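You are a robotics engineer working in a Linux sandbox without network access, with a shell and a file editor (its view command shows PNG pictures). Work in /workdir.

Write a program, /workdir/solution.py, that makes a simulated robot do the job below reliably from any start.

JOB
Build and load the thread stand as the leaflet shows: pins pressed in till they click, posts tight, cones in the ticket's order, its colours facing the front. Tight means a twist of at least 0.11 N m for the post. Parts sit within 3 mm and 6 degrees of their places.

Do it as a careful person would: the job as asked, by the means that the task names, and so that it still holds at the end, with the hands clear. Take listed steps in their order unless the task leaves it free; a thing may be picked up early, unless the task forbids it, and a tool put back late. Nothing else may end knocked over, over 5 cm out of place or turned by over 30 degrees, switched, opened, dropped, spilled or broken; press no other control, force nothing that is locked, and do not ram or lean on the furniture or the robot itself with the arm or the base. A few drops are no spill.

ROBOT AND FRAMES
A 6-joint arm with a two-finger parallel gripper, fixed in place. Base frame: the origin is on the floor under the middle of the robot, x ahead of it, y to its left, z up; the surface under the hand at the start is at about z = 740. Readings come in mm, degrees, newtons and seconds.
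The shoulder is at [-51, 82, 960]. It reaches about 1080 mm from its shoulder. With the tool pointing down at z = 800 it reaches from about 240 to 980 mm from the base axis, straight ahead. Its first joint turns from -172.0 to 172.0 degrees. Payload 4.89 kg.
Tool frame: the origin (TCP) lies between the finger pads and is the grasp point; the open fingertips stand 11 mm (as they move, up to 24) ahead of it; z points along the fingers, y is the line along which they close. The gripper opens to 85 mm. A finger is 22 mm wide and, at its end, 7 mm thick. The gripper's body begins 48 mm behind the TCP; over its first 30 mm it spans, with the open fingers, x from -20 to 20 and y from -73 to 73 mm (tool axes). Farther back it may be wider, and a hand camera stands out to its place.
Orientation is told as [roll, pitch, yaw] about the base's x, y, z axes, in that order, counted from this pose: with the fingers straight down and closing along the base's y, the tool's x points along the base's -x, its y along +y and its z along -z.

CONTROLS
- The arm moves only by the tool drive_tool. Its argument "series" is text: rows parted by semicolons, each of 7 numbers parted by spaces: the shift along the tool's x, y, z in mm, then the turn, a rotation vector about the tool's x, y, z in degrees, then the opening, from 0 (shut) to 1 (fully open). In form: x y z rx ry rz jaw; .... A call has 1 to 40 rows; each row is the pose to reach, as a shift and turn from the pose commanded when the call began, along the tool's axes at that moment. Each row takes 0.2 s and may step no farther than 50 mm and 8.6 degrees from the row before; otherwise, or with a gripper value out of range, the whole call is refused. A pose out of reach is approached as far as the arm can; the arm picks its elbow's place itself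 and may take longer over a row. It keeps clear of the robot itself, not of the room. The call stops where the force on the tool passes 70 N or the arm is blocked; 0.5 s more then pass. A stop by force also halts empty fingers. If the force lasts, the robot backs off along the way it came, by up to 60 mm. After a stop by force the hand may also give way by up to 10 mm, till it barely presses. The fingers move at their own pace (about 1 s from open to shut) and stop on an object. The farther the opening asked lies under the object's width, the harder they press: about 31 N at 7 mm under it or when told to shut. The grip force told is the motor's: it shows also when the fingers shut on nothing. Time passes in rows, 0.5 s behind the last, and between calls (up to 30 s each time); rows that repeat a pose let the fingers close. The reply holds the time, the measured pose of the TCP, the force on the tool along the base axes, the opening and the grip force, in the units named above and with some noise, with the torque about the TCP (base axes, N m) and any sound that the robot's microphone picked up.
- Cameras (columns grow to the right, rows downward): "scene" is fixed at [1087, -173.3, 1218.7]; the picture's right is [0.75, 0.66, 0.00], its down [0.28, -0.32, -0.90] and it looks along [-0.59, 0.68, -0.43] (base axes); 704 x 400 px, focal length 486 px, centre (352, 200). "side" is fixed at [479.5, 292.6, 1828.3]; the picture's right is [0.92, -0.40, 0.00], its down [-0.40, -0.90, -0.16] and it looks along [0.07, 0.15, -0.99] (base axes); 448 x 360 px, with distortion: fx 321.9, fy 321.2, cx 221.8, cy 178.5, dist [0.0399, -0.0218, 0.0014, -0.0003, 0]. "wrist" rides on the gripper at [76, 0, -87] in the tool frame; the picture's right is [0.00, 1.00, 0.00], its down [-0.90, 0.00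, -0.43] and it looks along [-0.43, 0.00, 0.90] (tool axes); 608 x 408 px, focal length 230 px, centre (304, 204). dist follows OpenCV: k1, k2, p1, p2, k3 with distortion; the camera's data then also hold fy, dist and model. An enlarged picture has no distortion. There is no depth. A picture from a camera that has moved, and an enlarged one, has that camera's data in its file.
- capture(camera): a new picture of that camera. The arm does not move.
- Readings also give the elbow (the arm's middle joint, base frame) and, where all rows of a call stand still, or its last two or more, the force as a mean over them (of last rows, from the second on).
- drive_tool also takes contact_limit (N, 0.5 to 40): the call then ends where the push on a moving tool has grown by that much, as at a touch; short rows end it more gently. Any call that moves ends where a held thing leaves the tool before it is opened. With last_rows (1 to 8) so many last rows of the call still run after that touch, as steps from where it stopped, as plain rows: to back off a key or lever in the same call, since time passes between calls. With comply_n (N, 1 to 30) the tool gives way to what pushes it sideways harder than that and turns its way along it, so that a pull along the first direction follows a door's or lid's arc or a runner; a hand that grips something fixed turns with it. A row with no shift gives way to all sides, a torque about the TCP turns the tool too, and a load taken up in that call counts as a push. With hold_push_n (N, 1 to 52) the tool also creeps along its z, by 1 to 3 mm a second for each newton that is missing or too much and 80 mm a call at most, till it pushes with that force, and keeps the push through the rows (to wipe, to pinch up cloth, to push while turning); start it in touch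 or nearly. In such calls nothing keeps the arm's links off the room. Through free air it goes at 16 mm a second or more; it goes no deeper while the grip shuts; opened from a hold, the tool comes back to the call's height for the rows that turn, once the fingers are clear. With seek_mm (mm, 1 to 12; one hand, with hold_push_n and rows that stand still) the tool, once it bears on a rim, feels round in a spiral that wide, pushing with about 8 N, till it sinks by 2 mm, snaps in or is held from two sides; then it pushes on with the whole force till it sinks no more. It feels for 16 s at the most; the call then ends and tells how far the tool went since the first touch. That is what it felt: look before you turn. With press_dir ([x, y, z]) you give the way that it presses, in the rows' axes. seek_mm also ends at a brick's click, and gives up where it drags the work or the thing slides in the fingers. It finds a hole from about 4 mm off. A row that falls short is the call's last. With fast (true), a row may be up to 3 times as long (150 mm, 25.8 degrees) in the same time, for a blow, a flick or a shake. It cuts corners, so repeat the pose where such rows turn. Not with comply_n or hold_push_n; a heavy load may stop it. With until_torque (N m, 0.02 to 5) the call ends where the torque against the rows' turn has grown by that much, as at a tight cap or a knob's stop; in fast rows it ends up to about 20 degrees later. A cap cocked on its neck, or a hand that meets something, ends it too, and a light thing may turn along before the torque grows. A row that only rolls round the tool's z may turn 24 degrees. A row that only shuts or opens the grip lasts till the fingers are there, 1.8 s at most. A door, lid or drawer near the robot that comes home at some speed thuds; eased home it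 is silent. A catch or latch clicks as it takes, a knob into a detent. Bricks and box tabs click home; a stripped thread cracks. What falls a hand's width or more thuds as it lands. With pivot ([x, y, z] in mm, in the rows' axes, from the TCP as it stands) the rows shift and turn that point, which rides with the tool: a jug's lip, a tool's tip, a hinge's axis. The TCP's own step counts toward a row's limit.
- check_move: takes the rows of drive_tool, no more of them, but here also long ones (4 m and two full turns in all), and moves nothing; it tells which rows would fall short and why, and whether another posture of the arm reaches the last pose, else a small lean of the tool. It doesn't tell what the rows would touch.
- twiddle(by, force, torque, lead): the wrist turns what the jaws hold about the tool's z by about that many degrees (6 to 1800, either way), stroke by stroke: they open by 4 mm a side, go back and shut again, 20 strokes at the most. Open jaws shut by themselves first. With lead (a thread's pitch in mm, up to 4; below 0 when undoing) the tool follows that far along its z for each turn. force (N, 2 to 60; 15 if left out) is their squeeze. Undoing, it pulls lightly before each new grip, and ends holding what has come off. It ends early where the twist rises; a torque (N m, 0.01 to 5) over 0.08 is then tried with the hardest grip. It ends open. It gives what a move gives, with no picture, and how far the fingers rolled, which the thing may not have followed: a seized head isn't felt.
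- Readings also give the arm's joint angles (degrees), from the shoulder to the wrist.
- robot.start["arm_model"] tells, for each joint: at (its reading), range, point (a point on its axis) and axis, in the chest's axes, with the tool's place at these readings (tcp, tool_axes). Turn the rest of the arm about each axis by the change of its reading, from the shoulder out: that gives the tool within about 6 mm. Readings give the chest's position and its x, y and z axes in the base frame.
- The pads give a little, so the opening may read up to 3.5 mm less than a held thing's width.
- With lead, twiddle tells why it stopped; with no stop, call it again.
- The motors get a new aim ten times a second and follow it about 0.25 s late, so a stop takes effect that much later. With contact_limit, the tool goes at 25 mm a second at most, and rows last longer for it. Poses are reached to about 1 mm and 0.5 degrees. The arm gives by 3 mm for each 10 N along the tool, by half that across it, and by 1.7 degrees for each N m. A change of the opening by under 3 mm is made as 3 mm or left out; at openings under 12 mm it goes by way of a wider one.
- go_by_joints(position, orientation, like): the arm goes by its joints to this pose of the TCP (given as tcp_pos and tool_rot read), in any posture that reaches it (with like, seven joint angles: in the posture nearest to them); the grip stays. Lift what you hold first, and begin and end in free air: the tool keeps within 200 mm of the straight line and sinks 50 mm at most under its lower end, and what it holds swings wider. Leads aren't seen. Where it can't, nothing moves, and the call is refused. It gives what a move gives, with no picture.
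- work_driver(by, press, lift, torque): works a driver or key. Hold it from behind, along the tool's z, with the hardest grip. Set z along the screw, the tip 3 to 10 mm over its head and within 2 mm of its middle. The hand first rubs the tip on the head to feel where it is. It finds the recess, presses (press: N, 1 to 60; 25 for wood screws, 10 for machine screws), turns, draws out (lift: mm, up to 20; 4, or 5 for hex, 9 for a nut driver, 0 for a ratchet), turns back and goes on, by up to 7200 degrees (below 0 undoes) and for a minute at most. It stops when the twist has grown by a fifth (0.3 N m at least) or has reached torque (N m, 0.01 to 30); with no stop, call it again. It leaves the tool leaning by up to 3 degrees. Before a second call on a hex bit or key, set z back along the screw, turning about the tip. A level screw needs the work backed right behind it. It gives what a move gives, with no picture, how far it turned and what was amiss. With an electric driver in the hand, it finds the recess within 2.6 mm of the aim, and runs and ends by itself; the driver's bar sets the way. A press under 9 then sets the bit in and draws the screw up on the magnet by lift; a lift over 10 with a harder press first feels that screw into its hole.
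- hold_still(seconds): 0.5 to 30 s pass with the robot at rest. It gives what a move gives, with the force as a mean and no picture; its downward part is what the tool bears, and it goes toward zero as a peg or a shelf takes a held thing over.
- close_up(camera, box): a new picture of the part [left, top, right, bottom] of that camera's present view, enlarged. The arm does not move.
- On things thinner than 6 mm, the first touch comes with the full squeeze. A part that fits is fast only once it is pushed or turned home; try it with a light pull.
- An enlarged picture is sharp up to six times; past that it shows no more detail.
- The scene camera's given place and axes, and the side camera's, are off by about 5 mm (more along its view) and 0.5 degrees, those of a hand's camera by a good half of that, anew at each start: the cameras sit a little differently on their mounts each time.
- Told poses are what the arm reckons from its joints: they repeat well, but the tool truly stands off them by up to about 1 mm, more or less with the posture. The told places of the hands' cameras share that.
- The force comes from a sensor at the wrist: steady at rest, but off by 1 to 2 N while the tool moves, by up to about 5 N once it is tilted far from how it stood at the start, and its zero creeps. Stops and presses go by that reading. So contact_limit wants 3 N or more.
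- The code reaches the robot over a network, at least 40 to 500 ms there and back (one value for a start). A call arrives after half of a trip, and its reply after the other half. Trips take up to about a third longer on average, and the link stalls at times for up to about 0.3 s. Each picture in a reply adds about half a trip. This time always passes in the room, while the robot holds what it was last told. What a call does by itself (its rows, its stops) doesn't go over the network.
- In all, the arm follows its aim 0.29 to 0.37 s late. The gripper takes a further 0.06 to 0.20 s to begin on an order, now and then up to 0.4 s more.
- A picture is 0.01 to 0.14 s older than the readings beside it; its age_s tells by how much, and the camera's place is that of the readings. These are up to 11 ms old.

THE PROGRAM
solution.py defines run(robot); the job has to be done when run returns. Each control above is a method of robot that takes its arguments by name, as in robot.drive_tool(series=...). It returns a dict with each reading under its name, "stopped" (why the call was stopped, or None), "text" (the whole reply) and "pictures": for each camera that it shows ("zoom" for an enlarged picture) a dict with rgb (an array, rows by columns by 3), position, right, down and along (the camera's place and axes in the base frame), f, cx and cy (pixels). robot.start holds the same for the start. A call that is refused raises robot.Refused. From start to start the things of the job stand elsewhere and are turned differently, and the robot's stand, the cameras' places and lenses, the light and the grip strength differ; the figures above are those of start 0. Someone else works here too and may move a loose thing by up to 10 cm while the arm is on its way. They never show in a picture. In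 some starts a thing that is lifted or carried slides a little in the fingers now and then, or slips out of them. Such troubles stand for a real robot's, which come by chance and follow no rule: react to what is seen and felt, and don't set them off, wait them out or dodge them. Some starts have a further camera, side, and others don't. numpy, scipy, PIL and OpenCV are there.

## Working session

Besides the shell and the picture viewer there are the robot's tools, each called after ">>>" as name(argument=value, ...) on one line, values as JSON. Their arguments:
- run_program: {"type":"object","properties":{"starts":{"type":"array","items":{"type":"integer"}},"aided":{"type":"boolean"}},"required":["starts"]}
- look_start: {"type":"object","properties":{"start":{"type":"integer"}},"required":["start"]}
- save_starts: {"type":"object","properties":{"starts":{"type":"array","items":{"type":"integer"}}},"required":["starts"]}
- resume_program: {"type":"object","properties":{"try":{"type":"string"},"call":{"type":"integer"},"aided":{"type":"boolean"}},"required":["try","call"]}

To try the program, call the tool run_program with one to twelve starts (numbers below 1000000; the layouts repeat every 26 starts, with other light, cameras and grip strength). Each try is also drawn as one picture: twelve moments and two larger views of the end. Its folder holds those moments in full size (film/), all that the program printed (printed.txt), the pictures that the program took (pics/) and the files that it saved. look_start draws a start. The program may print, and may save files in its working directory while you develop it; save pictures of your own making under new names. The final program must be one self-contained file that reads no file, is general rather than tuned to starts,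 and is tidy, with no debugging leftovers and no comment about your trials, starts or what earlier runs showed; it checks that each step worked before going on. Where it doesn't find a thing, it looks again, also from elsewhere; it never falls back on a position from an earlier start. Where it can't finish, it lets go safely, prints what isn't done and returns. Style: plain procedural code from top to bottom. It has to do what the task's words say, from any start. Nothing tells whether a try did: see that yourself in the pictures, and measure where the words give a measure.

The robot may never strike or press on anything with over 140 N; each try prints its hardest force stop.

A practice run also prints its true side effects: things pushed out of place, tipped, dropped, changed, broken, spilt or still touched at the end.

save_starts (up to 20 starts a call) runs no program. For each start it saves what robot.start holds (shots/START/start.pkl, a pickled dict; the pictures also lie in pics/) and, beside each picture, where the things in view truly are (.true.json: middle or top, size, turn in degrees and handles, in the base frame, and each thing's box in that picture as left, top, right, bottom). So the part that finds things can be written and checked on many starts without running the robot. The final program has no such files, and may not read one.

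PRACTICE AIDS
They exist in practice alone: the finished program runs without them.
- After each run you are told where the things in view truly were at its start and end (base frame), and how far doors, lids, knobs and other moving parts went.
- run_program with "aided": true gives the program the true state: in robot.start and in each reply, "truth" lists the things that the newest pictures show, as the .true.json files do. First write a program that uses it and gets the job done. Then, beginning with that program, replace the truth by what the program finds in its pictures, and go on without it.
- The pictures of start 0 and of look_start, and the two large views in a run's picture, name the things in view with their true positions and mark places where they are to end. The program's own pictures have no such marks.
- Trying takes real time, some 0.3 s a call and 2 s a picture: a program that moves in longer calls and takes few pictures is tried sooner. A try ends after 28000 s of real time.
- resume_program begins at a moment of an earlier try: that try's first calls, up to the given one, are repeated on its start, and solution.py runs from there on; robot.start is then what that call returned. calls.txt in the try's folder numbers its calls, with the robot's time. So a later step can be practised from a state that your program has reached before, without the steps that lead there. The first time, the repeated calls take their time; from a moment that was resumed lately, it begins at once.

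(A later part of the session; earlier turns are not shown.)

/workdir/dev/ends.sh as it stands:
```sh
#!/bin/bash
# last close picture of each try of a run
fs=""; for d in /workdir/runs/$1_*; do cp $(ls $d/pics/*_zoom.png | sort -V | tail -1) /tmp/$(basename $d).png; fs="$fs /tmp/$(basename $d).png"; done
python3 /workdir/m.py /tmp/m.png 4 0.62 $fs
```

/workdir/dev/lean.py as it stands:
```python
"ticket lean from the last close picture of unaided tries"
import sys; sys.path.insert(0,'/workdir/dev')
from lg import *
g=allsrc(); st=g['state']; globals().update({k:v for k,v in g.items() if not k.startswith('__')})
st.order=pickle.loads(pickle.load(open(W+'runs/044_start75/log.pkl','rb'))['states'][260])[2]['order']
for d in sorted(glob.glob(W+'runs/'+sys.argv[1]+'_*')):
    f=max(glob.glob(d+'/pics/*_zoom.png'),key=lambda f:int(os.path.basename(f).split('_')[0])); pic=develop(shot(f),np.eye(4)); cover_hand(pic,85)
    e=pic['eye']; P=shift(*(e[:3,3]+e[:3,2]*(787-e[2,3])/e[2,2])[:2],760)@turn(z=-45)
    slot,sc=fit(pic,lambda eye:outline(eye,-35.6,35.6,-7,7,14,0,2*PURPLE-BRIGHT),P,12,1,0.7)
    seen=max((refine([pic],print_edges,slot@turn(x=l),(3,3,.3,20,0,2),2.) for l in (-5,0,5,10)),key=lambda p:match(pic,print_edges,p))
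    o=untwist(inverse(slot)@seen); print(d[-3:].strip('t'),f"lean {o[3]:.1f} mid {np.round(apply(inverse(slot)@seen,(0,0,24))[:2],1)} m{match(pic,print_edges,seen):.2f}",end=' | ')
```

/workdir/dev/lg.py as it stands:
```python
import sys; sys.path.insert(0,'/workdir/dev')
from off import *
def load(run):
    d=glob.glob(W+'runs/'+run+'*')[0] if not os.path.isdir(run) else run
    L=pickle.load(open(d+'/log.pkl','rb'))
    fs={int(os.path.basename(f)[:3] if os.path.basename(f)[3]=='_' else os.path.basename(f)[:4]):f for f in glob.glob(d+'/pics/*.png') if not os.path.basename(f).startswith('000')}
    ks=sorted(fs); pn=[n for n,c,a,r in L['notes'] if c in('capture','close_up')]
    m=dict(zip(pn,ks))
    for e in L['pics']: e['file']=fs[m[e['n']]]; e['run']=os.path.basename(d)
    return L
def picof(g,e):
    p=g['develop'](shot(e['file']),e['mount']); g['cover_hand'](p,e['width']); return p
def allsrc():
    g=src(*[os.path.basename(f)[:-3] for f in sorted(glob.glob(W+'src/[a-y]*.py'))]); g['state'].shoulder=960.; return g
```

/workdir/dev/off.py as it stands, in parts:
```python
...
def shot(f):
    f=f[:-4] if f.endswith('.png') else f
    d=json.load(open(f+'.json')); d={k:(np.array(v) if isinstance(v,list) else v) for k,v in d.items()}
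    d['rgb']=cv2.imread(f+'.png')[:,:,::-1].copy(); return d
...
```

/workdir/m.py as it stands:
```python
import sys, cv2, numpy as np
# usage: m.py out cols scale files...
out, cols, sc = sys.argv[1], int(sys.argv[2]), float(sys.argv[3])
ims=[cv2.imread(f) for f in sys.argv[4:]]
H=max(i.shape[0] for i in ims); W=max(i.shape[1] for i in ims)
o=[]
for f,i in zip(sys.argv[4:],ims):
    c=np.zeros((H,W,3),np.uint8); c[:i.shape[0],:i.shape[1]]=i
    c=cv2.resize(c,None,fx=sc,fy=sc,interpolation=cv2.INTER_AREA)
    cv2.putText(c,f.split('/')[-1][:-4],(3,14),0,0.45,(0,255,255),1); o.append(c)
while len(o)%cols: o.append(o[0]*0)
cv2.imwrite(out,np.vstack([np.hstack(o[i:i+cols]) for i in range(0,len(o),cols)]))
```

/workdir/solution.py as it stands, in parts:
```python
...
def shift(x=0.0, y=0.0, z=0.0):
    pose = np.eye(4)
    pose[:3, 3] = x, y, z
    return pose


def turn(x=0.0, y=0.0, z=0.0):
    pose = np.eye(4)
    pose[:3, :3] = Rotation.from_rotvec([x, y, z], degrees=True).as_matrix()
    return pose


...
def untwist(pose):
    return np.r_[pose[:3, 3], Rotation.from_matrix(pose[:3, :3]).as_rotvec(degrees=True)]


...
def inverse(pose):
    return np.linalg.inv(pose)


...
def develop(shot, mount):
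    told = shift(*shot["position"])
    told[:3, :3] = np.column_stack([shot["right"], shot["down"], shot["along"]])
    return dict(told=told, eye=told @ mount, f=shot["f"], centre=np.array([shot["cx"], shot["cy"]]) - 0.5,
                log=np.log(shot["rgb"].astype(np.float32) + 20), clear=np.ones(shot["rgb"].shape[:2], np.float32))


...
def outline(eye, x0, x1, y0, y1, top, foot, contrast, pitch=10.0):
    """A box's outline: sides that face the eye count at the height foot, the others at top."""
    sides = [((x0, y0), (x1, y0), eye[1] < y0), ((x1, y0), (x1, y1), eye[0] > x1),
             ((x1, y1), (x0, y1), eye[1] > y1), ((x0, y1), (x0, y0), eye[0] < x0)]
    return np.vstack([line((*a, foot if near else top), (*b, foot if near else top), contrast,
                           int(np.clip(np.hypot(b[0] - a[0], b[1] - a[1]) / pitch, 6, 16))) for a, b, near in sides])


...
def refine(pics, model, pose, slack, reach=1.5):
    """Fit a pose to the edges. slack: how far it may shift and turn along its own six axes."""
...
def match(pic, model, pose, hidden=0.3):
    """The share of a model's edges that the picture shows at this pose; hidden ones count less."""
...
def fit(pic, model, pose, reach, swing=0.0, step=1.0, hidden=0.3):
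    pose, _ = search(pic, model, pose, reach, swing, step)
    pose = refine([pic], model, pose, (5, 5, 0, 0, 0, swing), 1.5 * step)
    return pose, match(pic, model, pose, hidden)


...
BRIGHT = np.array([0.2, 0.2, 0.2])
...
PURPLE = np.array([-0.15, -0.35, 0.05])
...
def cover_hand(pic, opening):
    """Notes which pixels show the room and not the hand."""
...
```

View /tmp/m.png

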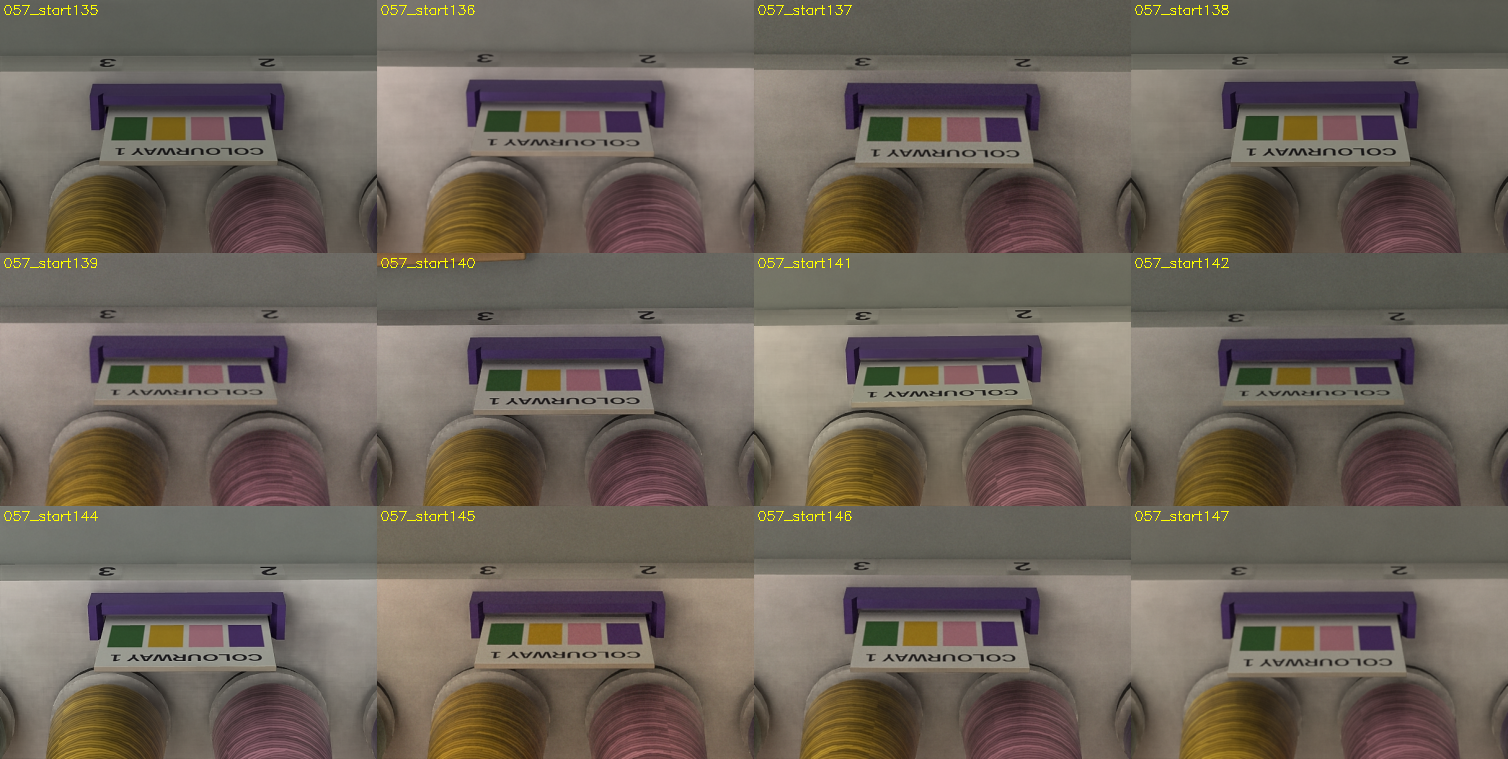

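>>> run_program(starts=[148,149,150,151,152,153,154,155,156,157,158,159])

```text
start 148: the program ran to its end; ended at 1154 s after 438 calls; force stops 0; side effects: none; picture: runs/058_start148/film.png
truly, at the start (base frame, mm): cone seat middle [272.0, 902.0, 751.0], turned -165.0 degrees; embroidery cone middle [651.0, 211.0, 783.0], turned -72.0 degrees; cone seat middle [250.0, 584.0, 751.0], turned 55.0 degrees; embroidery cone middle [813.0, 364.0, 783.0], turned -74.0 degrees; cone seat middle [125.0, 711.0, 751.0], turned 162.0 degrees; embroidery cone middle [724.0, 321.0, 783.0], turned 108.0 degrees; cone seat middle [416.0, 516.0, 751.0], turned -6.0 degrees; embroidery cone middle [808.0, 262.0, 783.0], turned -57.0 degrees; guide rail middle [648.0, 580.0, 746.0], turned -45.0 degrees; colour ticket middle [607.0, 342.0, 772.0], turned -17.0 degrees; spool pin middle [314.0, 764.0, 788.0], turned -46.0 degrees; spool pin middle [348.0, 727.0, 788.0], turned -46.0 degrees; spool pin middle [383.0, 691.0, 788.0], turned -46.0 degrees; spool pin middle [417.0, 655.0, 788.0], turned -46.0 degrees; post middle [368.0, 794.0, 826.0], turned -46.0 degrees; post middle [450.0, 707.0, 826.0], turned -46.0 degrees
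truly, at the end (base frame, mm): cone seat middle [660.0, 457.0, 771.0], turned 164.0 degrees; embroidery cone middle [529.0, 588.0, 808.0], turned -147.0 degrees; cone seat middle [528.0, 589.0, 771.0], turned 85.0 degrees; embroidery cone middle [572.0, 546.0, 808.0], turned -44.0 degrees; cone seat middle [616.0, 501.0, 771.0], turned 162.0 degrees; embroidery cone middle [617.0, 501.0, 808.0], turned 63.0 degrees; cone seat middle [572.0, 545.0, 771.0], turned 8.0 degrees; embroidery cone middle [659.0, 457.0, 808.0], turned 3.0 degrees; guide rail middle [594.0, 523.0, 916.0], turned -45.0 degrees; colour ticket middle [563.0, 491.0, 784.0], turned -45.0 degrees; spool pin middle [528.0, 589.0, 783.0], turned -106.0 degrees; spool pin middle [572.0, 545.0, 783.0], turned -135.0 degrees; spool pin middle [616.0, 501.0, 783.0], turned 30.0 degrees; spool pin middle [660.0, 457.0, 783.0], turned -105.0 degrees; post middle [490.0, 628.0, 843.0], turned -53.0 degrees; post middle [698.0, 418.0, 843.0], turned -57.0 degrees
Trying again: the pin slipped out of the fingers
Trying again: the seat is not where it was seen
Done.

start 149: the program ran to its end; ended at 1171 s after 443 calls; force stops 0; side effects: none; picture: runs/058_start149/film.png
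truly, at the start (base frame, mm): cone seat middle [460.0, 248.0, 751.0], turned -34.0 degrees; embroidery cone middle [811.0, 17.0, 783.0], turned -177.0 degrees; cone seat middle [364.0, 380.0, 751.0], turned 106.0 degrees; embroidery cone middle [850.0, 197.0, 783.0], turned -177.0 degrees; cone seat middle [393.0, 296.0, 751.0], turned -63.0 degrees; embroidery cone middle [758.0, 123.0, 783.0], turned -176.0 degrees; cone seat middle [240.0, 497.0, 751.0], turned 179.0 degrees; embroidery cone middle [907.0, 84.0, 783.0], turned 38.0 degrees; guide rail middle [655.0, 402.0, 746.0], turned -50.0 degrees; colour ticket middle [583.0, 129.0, 772.0], turned -82.0 degrees; spool pin middle [357.0, 623.0, 788.0], turned -38.0 degrees; spool pin middle [397.0, 593.0, 788.0], turned -38.0 degrees; spool pin middle [437.0, 562.0, 788.0], turned -38.0 degrees; spool pin middle [476.0, 532.0, 788.0], turned -38.0 degrees; post middle [406.0, 661.0, 826.0], turned -38.0 degrees; post middle [501.0, 588.0, 826.0], turned -38.0 degrees
truly, at the end (base frame, mm): cone seat middle [573.0, 333.0, 771.0], turned -34.0 degrees; embroidery cone middle [529.0, 377.0, 808.0], turned 123.0 degrees; cone seat middle [616.0, 289.0, 771.0], turned 104.0 degrees; embroidery cone middle [572.0, 333.0, 808.0], turned 123.0 degrees; cone seat middle [528.0, 377.0, 771.0], turned -71.0 degrees; embroidery cone middle [617.0, 289.0, 808.0], turned -131.0 degrees; cone seat middle [660.0, 245.0, 771.0], turned -151.0 degrees; embroidery cone middle [661.0, 245.0, 808.0], turned 91.0 degrees; guide rail middle [594.0, 311.0, 916.0], turned 135.0 degrees; colour ticket middle [561.0, 279.0, 784.0], turned -45.0 degrees; spool pin middle [528.0, 377.0, 783.0], turned -91.0 degrees; spool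 pin middle [572.0, 333.0, 783.0], turned -122.0 degrees; spool pin middle [616.0, 289.0, 783.0], turned 31.0 degrees; spool pin middle [660.0, 245.0, 783.0], turned 1.0 degrees; post middle [489.0, 416.0, 843.0], turned -41.0 degrees; post middle [698.0, 206.0, 843.0], turned -41.0 degrees
Trying again: the seat is not where it was seen
Trying again: the cone slipped out of the fingers
Done.

start 150: the program ran to its end; ended at 1150 s after 445 calls; force stops 0; side effects: none; picture: runs/058_start150/film.png
truly, at the start (base frame, mm): cone seat middle [286.0, 474.0, 751.0], turned -140.0 degrees; embroidery cone middle [737.0, 151.0, 783.0], turned -55.0 degrees; cone seat middle [476.0, 373.0, 751.0], turned 154.0 degrees; embroidery cone middle [783.0, 280.0, 783.0], turned -70.0 degrees; cone seat middle [453.0, 292.0, 751.0], turned -69.0 degrees; embroidery cone middle [648.0, 212.0, 783.0], turned 140.0 degrees; cone seat middle [360.0, 398.0, 751.0], turned 58.0 degrees; embroidery cone middle [828.0, 195.0, 783.0], turned -81.0 degrees; guide rail middle [473.0, 453.0, 746.0], turned 134.0 degrees; colour ticket middle [557.0, 241.0, 772.0], turned -62.0 degrees; spool pin middle [330.0, 735.0, 788.0], turned -43.0 degrees; spool pin middle [367.0, 700.0, 788.0], turned -43.0 degrees; spool pin middle [403.0, 666.0, 788.0], turned -43.0 degrees; spool pin middle [440.0, 632.0, 788.0], turned -43.0 degrees; post middle [382.0, 768.0, 826.0], turned -43.0 degrees; post middle [470.0, 687.0, 826.0], turned -43.0 degrees
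truly, at the end (base frame, mm): cone seat middle [660.0, 386.0, 771.0], turned -112.0 degrees; embroidery cone middle [529.0, 519.0, 808.0], turned -116.0 degrees; cone seat middle [616.0, 430.0, 771.0], turned 139.0 degrees; embroidery cone middle [573.0, 474.0, 808.0], turned -115.0 degrees; cone seat middle [529.0, 518.0, 771.0], turned -99.0 degrees; embroidery cone middle [617.0, 430.0, 808.0], turned -175.0 degrees; cone seat middle [572.0, 474.0, 771.0], turned 58.0 degrees; embroidery cone middle [661.0, 387.0, 808.0], turned -36.0 degrees; guide rail middle [594.0, 453.0, 916.0], turned 135.0 degrees; colour ticket middle [561.0, 420.0, 784.0], turned -45.0 degrees; spool pin middle [528.0, 518.0, 783.0], turned -91.0 degrees; spool pin middle [572.0, 474.0, 783.0], turned -121.0 degrees; spool pin middle [616.0, 430.0, 783.0], turned 29.0 degrees; spool pin middle [660.0, 386.0, 783.0], turned -90.0 degrees; post middle [490.0, 557.0, 843.0], turned -60.0 degrees; post middle [699.0, 348.0, 843.0], turned -41.0 degrees
Trying again: the seat is not where it was seen
Done.

start 151: the program ran to its end; ended at 1389 s after 476 calls; force stops 0; side effects: none; picture: runs/058_start151/film.png
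truly, at the start (base frame, mm): cone seat middle [272.0, 688.0, 751.0], turned 99.0 degrees; embroidery cone middle [813.0, 119.0, 783.0], turned -16.0 degrees; cone seat middle [453.0, 862.0, 751.0], turned -155.0 degrees; embroidery cone middle [908.0, 345.0, 783.0], turned -31.0 degrees; cone seat middle [369.0, 605.0, 751.0], turned -73.0 degrees; embroidery cone middle [736.0, 227.0, 783.0], turned -52.0 degrees; cone seat middle [448.0, 479.0, 751.0], turned -77.0 degrees; embroidery cone middle [943.0, 270.0, 783.0], turned -23.0 degrees; guide rail middle [766.0, 506.0, 746.0], turned -58.0 degrees; colour ticket middle [559.0, 305.0, 772.0], turned -61.0 degrees; spool pin middle [387.0, 692.0, 788.0], turned -32.0 degrees; spool pin middle [429.0, 665.0, 788.0], turned -32.0 degrees; spool pin middle [471.0, 639.0, 788.0], turned -32.0 degrees; spool pin middle [513.0, 612.0, 788.0], turned -32.0 degrees; post middle [431.0, 735.0, 826.0], turned -32.0 degrees; post middle [533.0, 671.0, 826.0], turned -32.0 degrees
truly, at the end (base frame, mm): cone seat middle [687.0, 430.0, 771.0], turned 83.0 degrees; embroidery cone middle [600.0, 518.0, 808.0], turned -76.0 degrees; cone seat middle [731.0, 386.0, 771.0], turned 162.0 degrees; embroidery cone middle [644.0, 474.0, 808.0], turned 14.0 degrees; cone seat middle [644.0, 474.0, 771.0], turned -72.0 degrees; embroidery cone middle [688.0, 431.0, 808.0], turned -53.0 degrees; cone seat middle [600.0, 518.0, 771.0], turned -48.0 degrees; embroidery cone middle [730.0, 386.0, 808.0], turned -68.0 degrees; guide rail middle [665.0, 453.0, 916.0], turned 135.0 degrees; colour ticket middle [633.0, 422.0, 784.0], turned -45.0 degrees; spool pin middle [599.0, 518.0, 783.0], turned -77.0 degrees; spool pin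 middle [687.0, 431.0, 783.0], turned 46.0 degrees; spool pin middle [731.0, 387.0, 783.0], turned 31.0 degrees; spool pin middle [643.0, 474.0, 783.0], turned 0.0 degrees; post middle [560.0, 557.0, 843.0], turned -27.0 degrees; post middle [770.0, 348.0, 843.0], turned 27.0 degrees
Trying again: the post slipped out of the fingers
Trying again: the seat is not where it was seen
Trying again: the cone slipped out of the fingers
Done.

start 152: the program ran to its end; ended at 1018 s after 399 calls; force stops 0; side effects: none; picture: runs/058_start152/film.png
truly, at the start (base frame, mm): cone seat middle [391.0, 418.0, 751.0], turned 61.0 degrees; embroidery cone middle [799.0, 195.0, 783.0], turned -75.0 degrees; cone seat middle [320.0, 700.0, 751.0], turned -95.0 degrees; embroidery cone middle [884.0, 353.0, 783.0], turned -80.0 degrees; cone seat middle [519.0, 375.0, 751.0], turned -164.0 degrees; embroidery cone middle [714.0, 216.0, 783.0], turned -55.0 degrees; cone seat middle [426.0, 514.0, 751.0], turned 100.0 degrees; embroidery cone middle [828.0, 288.0, 783.0], turned 24.0 degrees; guide rail middle [683.0, 573.0, 746.0], turned -43.0 degrees; colour ticket middle [561.0, 282.0, 772.0], turned -63.0 degrees; spool pin middle [385.0, 802.0, 788.0], turned -51.0 degrees; spool pin middle [417.0, 763.0, 788.0], turned -51.0 degrees; spool pin middle [449.0, 725.0, 788.0], turned -51.0 degrees; spool pin middle [481.0, 686.0, 788.0], turned -51.0 degrees; post middle [441.0, 828.0, 826.0], turned -51.0 degrees; post middle [518.0, 736.0, 826.0], turned -51.0 degrees
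truly, at the end (base frame, mm): cone seat middle [564.0, 553.0, 771.0], turned 91.0 degrees; embroidery cone middle [564.0, 553.0, 808.0], turned -137.0 degrees; cone seat middle [695.0, 422.0, 771.0], turned -65.0 degrees; embroidery cone middle [608.0, 510.0, 808.0], turned -140.0 degrees; cone seat middle [608.0, 509.0, 771.0], turned -164.0 degrees; embroidery cone middle [652.0, 465.0, 808.0], turned -100.0 degrees; cone seat middle [652.0, 466.0, 771.0], turned 100.0 degrees; embroidery cone middle [695.0, 423.0, 808.0], turned 84.0 degrees; guide rail middle [629.0, 488.0, 916.0], turned -45.0 degrees; colour ticket middle [598.0, 457.0, 784.0], turned -45.0 degrees; spool pin middle [564.0, 554.0, 783.0], turned -76.0 degrees; spool pin middle [608.0, 510.0, 783.0], turned -135.0 degrees; spool pin middle [652.0, 466.0, 783.0], turned 31.0 degrees; spool pin middle [695.0, 422.0, 783.0], turned -14.0 degrees; post middle [525.0, 592.0, 843.0], turned -57.0 degrees; post middle [734.0, 384.0, 843.0], turned -57.0 degrees
Done.

start 153: the program ran to its end; ended at 1189 s after 412 calls; force stops 0; side effects: none; picture: runs/058_start153/film.png
truly, at the start (base frame, mm): cone seat middle [428.0, 411.0, 751.0], turned 124.0 degrees; embroidery cone middle [864.0, 142.0, 783.0], turned -57.0 degrees; cone seat middle [281.0, 777.0, 751.0], turned 152.0 degrees; embroidery cone middle [990.0, 443.0, 783.0], turned -32.0 degrees; cone seat middle [506.0, 605.0, 751.0], turned 15.0 degrees; embroidery cone middle [648.0, 257.0, 783.0], turned -45.0 degrees; cone seat middle [615.0, 370.0, 751.0], turned 65.0 degrees; embroidery cone middle [948.0, 269.0, 783.0], turned -7.0 degrees; guide rail middle [784.0, 564.0, 746.0], turned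 -49.0 degrees; colour ticket middle [750.0, 282.0, 772.0], turned -47.0 degrees; spool pin middle [453.0, 813.0, 788.0], turned -59.0 degrees; spool pin middle [479.0, 770.0, 788.0], turned -59.0 degrees; spool pin middle [505.0, 728.0, 788.0], turned -59.0 degrees; spool pin middle [531.0, 685.0, 788.0], turned -59.0 degrees; post middle [513.0, 831.0, 826.0], turned -59.0 degrees; post middle [574.0, 728.0, 826.0], turned -59.0 degrees
truly, at the end (base frame, mm): cone seat middle [634.0, 553.0, 771.0], turned 94.0 degrees; embroidery cone middle [635.0, 553.0, 808.0], turned -118.0 degrees; cone seat middle [766.0, 422.0, 771.0], turned -178.0 degrees; embroidery cone middle [678.0, 510.0, 808.0], turned 10.0 degrees; cone seat middle [722.0, 466.0, 771.0], turned 15.0 degrees; embroidery cone middle [722.0, 465.0, 808.0], turned -90.0 degrees; cone seat middle [678.0, 510.0, 771.0], turned 62.0 degrees; embroidery cone middle [766.0, 422.0, 808.0], turned -37.0 degrees; guide rail middle [700.0, 487.0, 916.0], turned 135.0 degrees; colour ticket middle [666.0, 454.0, 784.0], turned -45.0 degrees; spool pin middle [634.0, 553.0, 783.0], turned 15.0 degrees; spool pin middle [678.0, 509.0, 783.0], turned -135.0 degrees; spool pin middle [722.0, 465.0, 783.0], turned -108.0 degrees; spool pin middle [765.0, 422.0, 783.0], turned -105.0 degrees; post middle [595.0, 592.0, 843.0], turned -58.0 degrees; post middle [804.0, 383.0, 843.0], turned -52.0 degrees
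Done.

start 154: the program ran to its end; ended at 1074 s after 383 calls; force stops 0; side effects: none; picture: runs/058_start154/film.png
truly, at the start (base frame, mm): cone seat middle [510.0, 836.0, 751.0], turned -71.0 degrees; embroidery cone middle [758.0, 106.0, 783.0], turned 79.0 degrees; cone seat middle [272.0, 659.0, 751.0], turned 147.0 degrees; embroidery cone middle [790.0, 324.0, 783.0], turned -14.0 degrees; cone seat middle [382.0, 536.0, 751.0], turned -25.0 degrees; embroidery cone middle [715.0, 203.0, 783.0], turned -46.0 degrees; cone seat middle [498.0, 391.0, 751.0], turned 85.0 degrees; embroidery cone middle [821.0, 170.0, 783.0], turned 72.0 degrees; guide rail middle [695.0, 606.0, 746.0], turned -44.0 degrees; colour ticket middle [654.0, 284.0, 772.0], turned -54.0 degrees; spool pin middle [335.0, 757.0, 788.0], turned -42.0 degrees; spool pin middle [372.0, 723.0, 788.0], turned -42.0 degrees; spool pin middle [409.0, 689.0, 788.0], turned -42.0 degrees; spool pin middle [446.0, 655.0, 788.0], turned -42.0 degrees; post middle [387.0, 791.0, 826.0], turned -42.0 degrees; post middle [476.0, 710.0, 826.0], turned -42.0 degrees
truly, at the end (base frame, mm): cone seat middle [695.0, 422.0, 771.0], turned -131.0 degrees; embroidery cone middle [565.0, 552.0, 808.0], turned 18.0 degrees; cone seat middle [652.0, 466.0, 771.0], turned 147.0 degrees; embroidery cone middle [607.0, 509.0, 808.0], turned 1.0 degrees; cone seat middle [607.0, 510.0, 771.0], turned -26.0 degrees; embroidery cone middle [651.0, 466.0, 808.0], turned -2.0 degrees; cone seat middle [564.0, 553.0, 771.0], turned 115.0 degrees; embroidery cone middle [695.0, 421.0, 808.0], turned 147.0 degrees; guide rail middle [629.0, 487.0, 916.0], turned 135.0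 degrees; colour ticket middle [595.0, 455.0, 784.0], turned -45.0 degrees; spool pin middle [563.0, 553.0, 783.0], turned -90.0 degrees; spool pin middle [607.0, 510.0, 783.0], turned -121.0 degrees; spool pin middle [651.0, 466.0, 783.0], turned 29.0 degrees; spool pin middle [695.0, 422.0, 783.0], turned -104.0 degrees; post middle [524.0, 592.0, 843.0], turned -29.0 degrees; post middle [734.0, 383.0, 843.0], turned -42.0 degrees
Done.

start 155: the program ran to its end; ended at 1091 s after 405 calls; force stops 0; side effects: none; picture: runs/058_start155/film.png
truly, at the start (base frame, mm): cone seat middle [427.0, 418.0, 751.0], turned -71.0 degrees; embroidery cone middle [707.0, 155.0, 783.0], turned -20.0 degrees; cone seat middle [542.0, 399.0, 751.0], turned -80.0 degrees; embroidery cone middle [860.0, 362.0, 783.0], turned 53.0 degrees; cone seat middle [539.0, 743.0, 751.0], turned -92.0 degrees; embroidery cone middle [780.0, 228.0, 783.0], turned -39.0 degrees; cone seat middle [345.0, 570.0, 751.0], turned -115.0 degrees; embroidery cone middle [929.0, 299.0, 783.0], turned -28.0 degrees; guide rail middle [666.0, 566.0, 746.0], turned -45.0 degrees; colour ticket middle [609.0, 323.0, 772.0], turned -47.0 degrees; spool pin middle [305.0, 721.0, 788.0], turned -31.0 degrees; spool pin middle [348.0, 695.0, 788.0], turned -31.0 degrees; spool pin middle [391.0, 670.0, 788.0], turned -31.0 degrees; spool pin middle [433.0, 644.0, 788.0], turned -31.0 degrees; post middle [349.0, 765.0, 826.0], turned -31.0 degrees; post middle [452.0, 703.0, 826.0], turned -31.0 degrees
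truly, at the end (base frame, mm): cone seat middle [564.0, 554.0, 771.0], turned -26.0 degrees; embroidery cone middle [564.0, 554.0, 808.0], turned -80.0 degrees; cone seat middle [607.0, 510.0, 771.0], turned -79.0 degrees; embroidery cone middle [607.0, 510.0, 808.0], turned 82.0 degrees; cone seat middle [695.0, 422.0, 771.0], turned -62.0 degrees; embroidery cone middle [651.0, 466.0, 808.0], turned -99.0 degrees; cone seat middle [651.0, 466.0, 771.0], turned -77.0 degrees; embroidery cone middle [696.0, 421.0, 808.0], turned -73.0 degrees; guide rail middle [629.0, 488.0, 916.0], turned 135.0 degrees; colour ticket middle [597.0, 457.0, 784.0], turned -45.0 degrees; spool pin middle [563.0, 554.0, 783.0], turned 15.0 degrees; spool pin middle [607.0, 510.0, 783.0], turned 45.0 degrees; spool pin middle [651.0, 466.0, 783.0], turned 30.0 degrees; spool pin middle [695.0, 422.0, 783.0], turned -105.0 degrees; post middle [524.0, 593.0, 843.0], turned -11.0 degrees; post middle [734.0, 383.0, 843.0], turned -41.0 degrees
Trying again: the seat is not where it was seen
Done.

start 156: the program ran to its end; ended at 1148 s after 394 calls; force stops 0; side effects: none; picture: runs/058_start156/film.png
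truly, at the start (base frame, mm): cone seat middle [364.0, 647.0, 751.0], turned -101.0 degrees; embroidery cone middle [834.0, 222.0, 783.0], turned 48.0 degrees; cone seat middle [190.0, 746.0, 751.0], turned -74.0 degrees; embroidery cone middle [825.0, 421.0, 783.0], turned -34.0 degrees; cone seat middle [436.0, 476.0, 751.0], turned 117.0 degrees; embroidery cone middle [713.0, 293.0, 783.0], turned -99.0 degrees; cone seat middle [310.0, 705.0, 751.0], turned 165.0 degrees; embroidery cone middle [893.0, 315.0, 783.0], turned -93.0 degrees; guide rail middle [706.0, 602.0, 746.0], turned -52.0 degrees; colour ticket middle [527.0, 311.0, 772.0], turned -66.0 degrees; spool pin middle [337.0, 861.0, 788.0], turned -64.0 degrees; spool pin middle [359.0, 816.0, 788.0], turned -64.0 degrees; spool pin middle [381.0, 771.0, 788.0], turned -64.0 degrees; spool pin middle [402.0, 726.0, 788.0], turned -64.0 degrees; post middle [398.0, 874.0, 826.0], turned -64.0 degrees; post middle [450.0, 766.0, 826.0], turned -64.0 degrees
truly, at the end (base frame, mm): cone seat middle [572.0, 545.0, 771.0], turned -101.0 degrees; embroidery cone middle [528.0, 589.0, 808.0], turned -11.0 degrees; cone seat middle [659.0, 458.0, 771.0], turned -89.0 degrees; embroidery cone middle [572.0, 546.0, 808.0], turned 11.0 degrees; cone seat middle [528.0, 589.0, 771.0], turned 87.0 degrees; embroidery cone middle [616.0, 501.0, 808.0], turned -158.0 degrees; cone seat middle [615.0, 501.0, 771.0], turned 165.0 degrees; embroidery cone middle [659.0, 458.0, 808.0], turned -33.0 degrees; guide rail middle [593.0, 524.0, 916.0], turned 135.0 degrees; colour ticket middle [561.0, 492.0, 784.0], turned -45.0 degrees; spool pin middle [528.0, 589.0, 783.0], turned -76.0 degrees; spool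 pin middle [572.0, 545.0, 783.0], turned -119.0 degrees; spool pin middle [616.0, 501.0, 783.0], turned -151.0 degrees; spool pin middle [660.0, 457.0, 783.0], turned -106.0 degrees; post middle [489.0, 628.0, 843.0], turned -60.0 degrees; post middle [699.0, 419.0, 843.0], turned -74.0 degrees
Trying again: the seat is not where it was seen
Done.

start 157: the program ran to its end; ended at 1092 s after 403 calls; force stops 0; side effects: none; picture: runs/058_start157/film.png
truly, at the start (base frame, mm): cone seat middle [134.0, 588.0, 751.0], turned -89.0 degrees; embroidery cone middle [688.0, -53.0, 783.0], turned -4.0 degrees; cone seat middle [391.0, 239.0, 751.0], turned -24.0 degrees; embroidery cone middle [774.0, 194.0, 783.0], turned 29.0 degrees; cone seat middle [190.0, 444.0, 751.0], turned -118.0 degrees; embroidery cone middle [694.0, 159.0, 783.0], turned -59.0 degrees; cone seat middle [389.0, 356.0, 751.0], turned 35.0 degrees; embroidery cone middle [825.0, 91.0, 783.0], turned -80.0 degrees; guide rail middle [646.0, 408.0, 746.0], turned -44.0 degrees; colour ticket middle [495.0, 214.0, 772.0], turned -19.0 degrees; spool pin middle [252.0, 629.0, 788.0], turned -54.0 degrees; spool pin middle [281.0, 588.0, 788.0], turned -54.0 degrees; spool pin middle [310.0, 548.0, 788.0], turned -54.0 degrees; spool pin middle [340.0, 507.0, 788.0], turned -54.0 degrees; post middle [309.0, 652.0, 826.0], turned -54.0 degrees; post middle [380.0, 554.0, 826.0], turned -54.0 degrees
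truly, at the end (base frame, mm): cone seat middle [625.0, 280.0, 771.0], turned -73.0 degrees; embroidery cone middle [494.0, 411.0, 808.0], turned -64.0 degrees; embroidery cone middle [538.0, 367.0, 808.0], turned -31.0 degrees; cone seat middle [537.0, 368.0, 771.0], turned -119.0 degrees; embroidery cone middle [580.0, 324.0, 808.0], turned -29.0 degrees; cone seat middle [580.0, 324.0, 771.0], turned 19.0 degrees; embroidery cone middle [625.0, 280.0, 808.0], turned -20.0 degrees; guide rail middle [559.0, 346.0, 916.0], turned 135.0 degrees; colour ticket middle [528.0, 314.0, 784.0], turned -45.0 degrees; spool pin middle [493.0, 412.0, 783.0], turned -91.0 degrees; spool pin middle [537.0, 368.0, 783.0], turned -121.0 degrees; spool pin middle [581.0, 324.0, 783.0], turned 31.0 degrees; post middle [455.0, 451.0, 843.0], turned -44.0 degrees; post middle [663.0, 241.0, 843.0], turned -58.0 degrees; thread stand base middle [553.0, 340.0, 756.0], turned -45.0 degrees; ticket block middle [495.0, 213.0, 750.0], turned -20.0 degrees
Trying again: the seat is not where it was seen
Done.

start 158: the program ran to its end; ended at 1041 s after 400 calls; force stops 0; side effects: none; picture: runs/058_start158/film.png
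truly, at the start (base frame, mm): cone seat middle [380.0, 414.0, 751.0], turned 171.0 degrees; embroidery cone middle [707.0, 145.0, 783.0], turned 139.0 degrees; cone seat middle [433.0, 347.0, 751.0], turned 77.0 degrees; embroidery cone middle [682.0, 292.0, 783.0], turned 122.0 degrees; cone seat middle [204.0, 672.0, 751.0], turned 169.0 degrees; embroidery cone middle [598.0, 214.0, 783.0], turned -73.0 degrees; cone seat middle [303.0, 578.0, 751.0], turned -134.0 degrees; embroidery cone middle [777.0, 198.0, 783.0], turned -78.0 degrees; guide rail middle [582.0, 530.0, 746.0], turned -47.0 degrees; colour ticket middle [524.0, 267.0, 772.0], turned -56.0 degrees; spool pin middle [307.0, 826.0, 788.0], turned -59.0 degrees; spool pin middle [333.0, 784.0, 788.0], turned -59.0 degrees; spool pin middle [358.0, 741.0, 788.0], turned -59.0 degrees; spool pin middle [384.0, 698.0, 788.0], turned -59.0 degrees; post middle [366.0, 844.0, 826.0], turned -59.0 degrees; post middle [428.0, 741.0, 826.0], turned -59.0 degrees
truly, at the end (base frame, mm): cone seat middle [501.0, 475.0, 771.0], turned 169.0 degrees; embroidery cone middle [458.0, 519.0, 808.0], turned 79.0 degrees; cone seat middle [458.0, 519.0, 771.0], turned 32.0 degrees; embroidery cone middle [501.0, 474.0, 808.0], turned 106.0 degrees; cone seat middle [589.0, 387.0, 771.0], turned 139.0 degrees; embroidery cone middle [546.0, 431.0, 808.0], turned -118.0 degrees; cone seat middle [545.0, 431.0, 771.0], turned -120.0 degrees; embroidery cone middle [590.0, 386.0, 808.0], turned -3.0 degrees; guide rail middle [524.0, 453.0, 916.0], turned -45.0 degrees; colour ticket middle [491.0, 422.0, 784.0], turned -45.0 degrees; spool pin middle [458.0, 519.0, 783.0], turned -75.0 degrees; spool pin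 middle [502.0, 475.0, 783.0], turned -120.0 degrees; spool pin middle [545.0, 431.0, 783.0], turned -150.0 degrees; spool pin middle [589.0, 387.0, 783.0], turned -105.0 degrees; post middle [419.0, 558.0, 843.0], turned -56.0 degrees; post middle [628.0, 348.0, 843.0], turned -74.0 degrees
Done.

start 159: the program ran to its end; ended at 1256 s after 485 calls; force stops 0; side effects: none; picture: runs/058_start159/film.png
truly, at the start (base frame, mm): cone seat middle [355.0, 552.0, 751.0], turned 26.0 degrees; embroidery cone middle [765.0, 105.0, 783.0], turned -65.0 degrees; cone seat middle [251.0, 551.0, 751.0], turned 164.0 degrees; embroidery cone middle [826.0, 338.0, 783.0], turned -24.0 degrees; cone seat middle [485.0, 377.0, 751.0], turned 148.0 degrees; embroidery cone middle [739.0, 207.0, 783.0], turned -32.0 degrees; cone seat middle [369.0, 454.0, 751.0], turned 155.0 degrees; embroidery cone middle [845.0, 250.0, 783.0], turned -30.0 degrees; guide rail middle [658.0, 507.0, 746.0], turned -49.0 degrees; colour ticket middle [564.0, 259.0, 772.0], turned -83.0 degrees; spool pin middle [288.0, 725.0, 788.0], turned -37.0 degrees; spool pin middle [328.0, 695.0, 788.0], turned -37.0 degrees; spool pin middle [367.0, 665.0, 788.0], turned -37.0 degrees; spool pin middle [407.0, 634.0, 788.0], turned -37.0 degrees; post middle [336.0, 764.0, 826.0], turned -37.0 degrees; post middle [432.0, 691.0, 826.0], turned -37.0 degrees
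truly, at the end (base frame, mm): cone seat middle [660.0, 387.0, 771.0], turned -4.0 degrees; embroidery cone middle [528.0, 520.0, 808.0], turned -121.0 degrees; cone seat middle [616.0, 431.0, 771.0], turned 165.0 degrees; embroidery cone middle [573.0, 475.0, 808.0], turned 22.0 degrees; cone seat middle [572.0, 475.0, 771.0], turned 132.0 degrees; embroidery cone middle [616.0, 430.0, 808.0], turned 12.0 degrees; cone seat middle [528.0, 519.0, 771.0], turned 121.0 degrees; embroidery cone middle [660.0, 387.0, 808.0], turned 13.0 degrees; guide rail middle [594.0, 453.0, 916.0], turned -45.0 degrees; colour ticket middle [561.0, 420.0, 784.0], turned -45.0 degrees; spool pin middle [528.0, 518.0, 783.0], turned -83.0 degrees; spool pin middle [572.0, 474.0, 783.0], turned -18.0 degrees; spool pin middle [615.0, 430.0, 783.0], turned 59.0 degrees; spool pin middle [659.0, 386.0, 783.0], turned 0.0 degrees; post middle [489.0, 557.0, 843.0], turned -40.0 degrees; post middle [698.0, 347.0, 843.0], turned -43.0 degrees
Trying again: the pin slipped out of the fingers
Trying again: the pin slipped out of the fingers
Done.
```

```bash
cd /workdir; python3 dev/lean.py 058; echo; bash dev/ends.sh 058; cmp solution.py dev/final_5.py && cmp solution.py runs/058_start157/solution.py && echo same; ls runs/058_start157/pics | grep png | sort -V | tr '\n' ' '
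```

```text
148 lean -2.5 mid [1.1 1.9] m0.84 | 149 lean 0.3 mid [-0.4  0.7] m0.86 | 150 lean 0.3 mid [-0.3  1.5] m0.83 | 151 lean -4.0 mid [-0.9  1.7] m0.88 | 152 lean -3.7 mid [-0.6  2.3] m0.87 | 153 lean 4.4 mid [-0.3 -1.5] m0.82 | 154 lean 3.9 mid [-1.6 -2.6] m0.83 | 155 lean -2.5 mid [-1.3  1.1] m0.79 | 156 lean -0.4 mid [-1.5 -0.8] m0.86 | 157 lean -3.3 mid [0.  1.7] m0.36 | 158 lean -3.1 mid [-1.2  1.1] m0.83 | 159 lean 0.6 mid [-0.2 -0.4] m0.85 | 
same
000_scene.png 000_side.png 000_wrist.png 003_wrist.png 007_wrist.png 010_wrist.png 012_wrist.png 015_wrist.png 017_wrist.png 020_wrist.png 024_zoom.png 027_zoom.png 030_zoom.png 033_zoom.png 037_zoom.png 041_zoom.png 044_zoom.png 048_zoom.png 052_wrist.png 056_zoom.png 067_wrist.png 068_zoom.png 079_wrist.png 083_zoom.png 093_wrist.png 094_zoom.png 104_wrist.png 107_zoom.png 117_wrist.png 118_zoom.png 128_wrist.png 131_zoom.png 140_wrist.png 142_zoom.png 151_wrist.png 154_zoom.png 166_wrist.png 183_wrist.png 187_zoom.png 194_wrist.png 212_wrist.png 215_zoom.png 226_wrist.png 232_wrist.png 236_zoom.png 246_wrist.png 252_wrist.png 256_zoom.png 259_wrist.png 262_zoom.png 272_wrist.png 279_wrist.png 282_zoom.png 293_wrist.png 299_wrist.png 302_zoom.png 305_wrist.png 308_zoom.png 319_wrist.png 325_wrist.png 328_zoom.png 339_wrist.png 345_wrist.png 348_zoom.png 357_wrist.png 363_wrist.png 366_zoom.png 377_wrist.png 383_wrist.png 386_wrist.png 389_wrist.png 401_wrist.png 407_wrist.png 410_zoom.png 417_wrist.png 435_zoom.png 446_zoom.png 
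```

View /workdir/runs/058_start157/film.png

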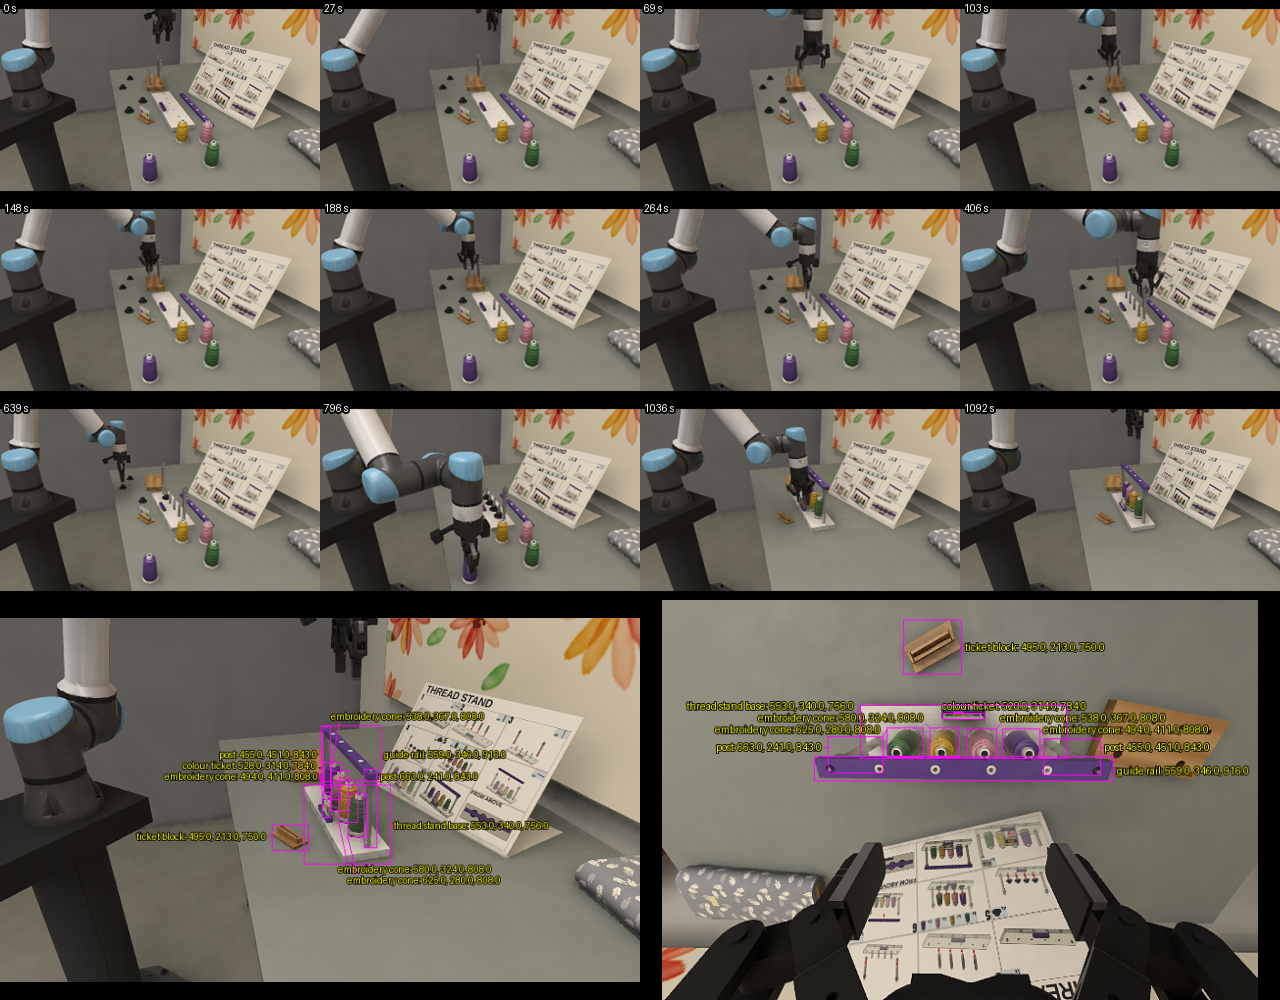

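View /tmp/m.png

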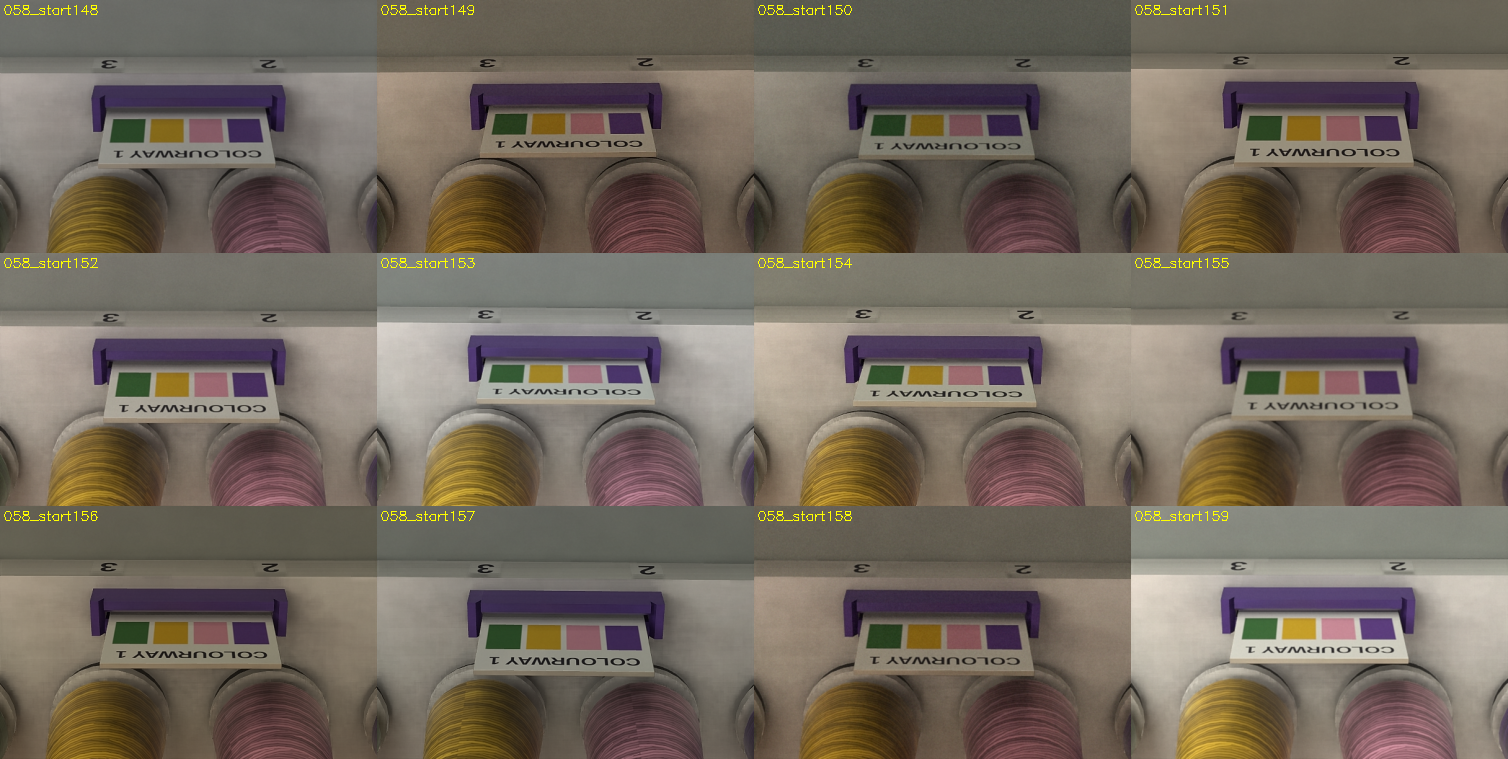

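```bash
cd /workdir && P=runs/058_start157/pics; python3 m.py /tmp/m2.png 2 1.1 $P/232_wrist.png $P/319_wrist.png; cat > /tmp/l.py <<'E'
import sys; sys.path.insert(0,'/workdir/dev')
from lg import *
g=allsrc(); st=g['state']; globals().update({k:v for k,v in g.items() if not k.startswith('__')})
st.order=pickle.loads(pickle.load(open(W+'runs/044_start75/log.pkl','rb'))['states'][260])[2]['order']
pic=develop(shot(W+'runs/058_start157/pics/446_zoom.png'),np.eye(4)); cover_hand(pic,85)
e=pic['eye']; P=shift(*(e[:3,3]+e[:3,2]*(787-e[2,3])/e[2,2])[:2],760)@turn(z=-45)
slot,sc=fit(pic,lambda eye:outline(eye,-35.6,35.6,-7,7,14,0,2*PURPLE-BRIGHT),P,12,1,0.7)
seen=max((refine([pic],print_edges,slot@shift(x)@turn(x=l),(3,3,.3,20,0,2),2.) for l in (-5,0,5,10) for x in (-2,0,2)),key=lambda p:match(pic,print_edges,p))
print(untwist(inverse(slot)@seen).round(1),match(pic,print_edges,seen))
E
python3 /tmp/l.py; cat runs/05[78]_*/printed.txt | sort | uniq -c; grep -l slipped runs/05[78]_*/printed.txt | wc -l; grep -n "#" solution.py | grep -v "^[0-9]*:# -----" | cut -c1-170 | head -50; grep -n "open(\|truth\|pickle\|dbg" solution.py
```

```text
[ 3.2 -1.3  3.6 -2.8 -0.  -0.1] 0.8908041485925952
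     24 Done.
      2 Trying again: the cone slipped out of the fingers
      3 Trying again: the pin slipped out of the fingers
      2 Trying again: the post slipped out of the fingers
      1 Trying again: the rail slipped out of the fingers
      9 Trying again: the seat is not where it was seen
6
12:# What the program knows: the robot's last reply and aim, the camera's mount, the things.
101:# A model is an array of edge samples: point, tangent, and by how much the log colour
102:# on the tangent's left (the inside of a ring or outline) exceeds that on its right.
103:# A contrast of zero stands for an edge of either sense, as on shiny metal.
233:# A thing's origin is the middle of its foot, its -y side is its front. The base's origin
234:# lies on its top, amid the holes.
334:# The convex pieces that make up each part's outline; of a cone, only the thread counts.
529:# kind: how many there are, rough finder, edge model, search swing in degrees, least match
579:# A thing is a dict: its kind, what it is on (None for the table), and its pose there.
1345:# height: where on the part the pads pinch it; depth: how far ahead of the TCP that is;
1346:# width: how wide it is there; open, loose: openings to approach it and to let it go;
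1347:# rise: from the grip up to free air; entry: from its place up to free air; match: least match from close by.
1459:# Where a round part may be pinched across its axis, best first: height and width.
1462:# From which tilt a part comes upright by itself when it is let go.
1464:# Where on the pads that may be: across, back from the tips, and how weak a hold it is.
1466:# A flat ticket is too thin for that: it is caught by the very tips, which then rub on what it lies on.
1872:# The parts in their order, with their places on the base. The ticket goes in close by the rail, which is then checked again.
1877:# kind: how it is put in its place, and how it is made sure of if that did not show
```

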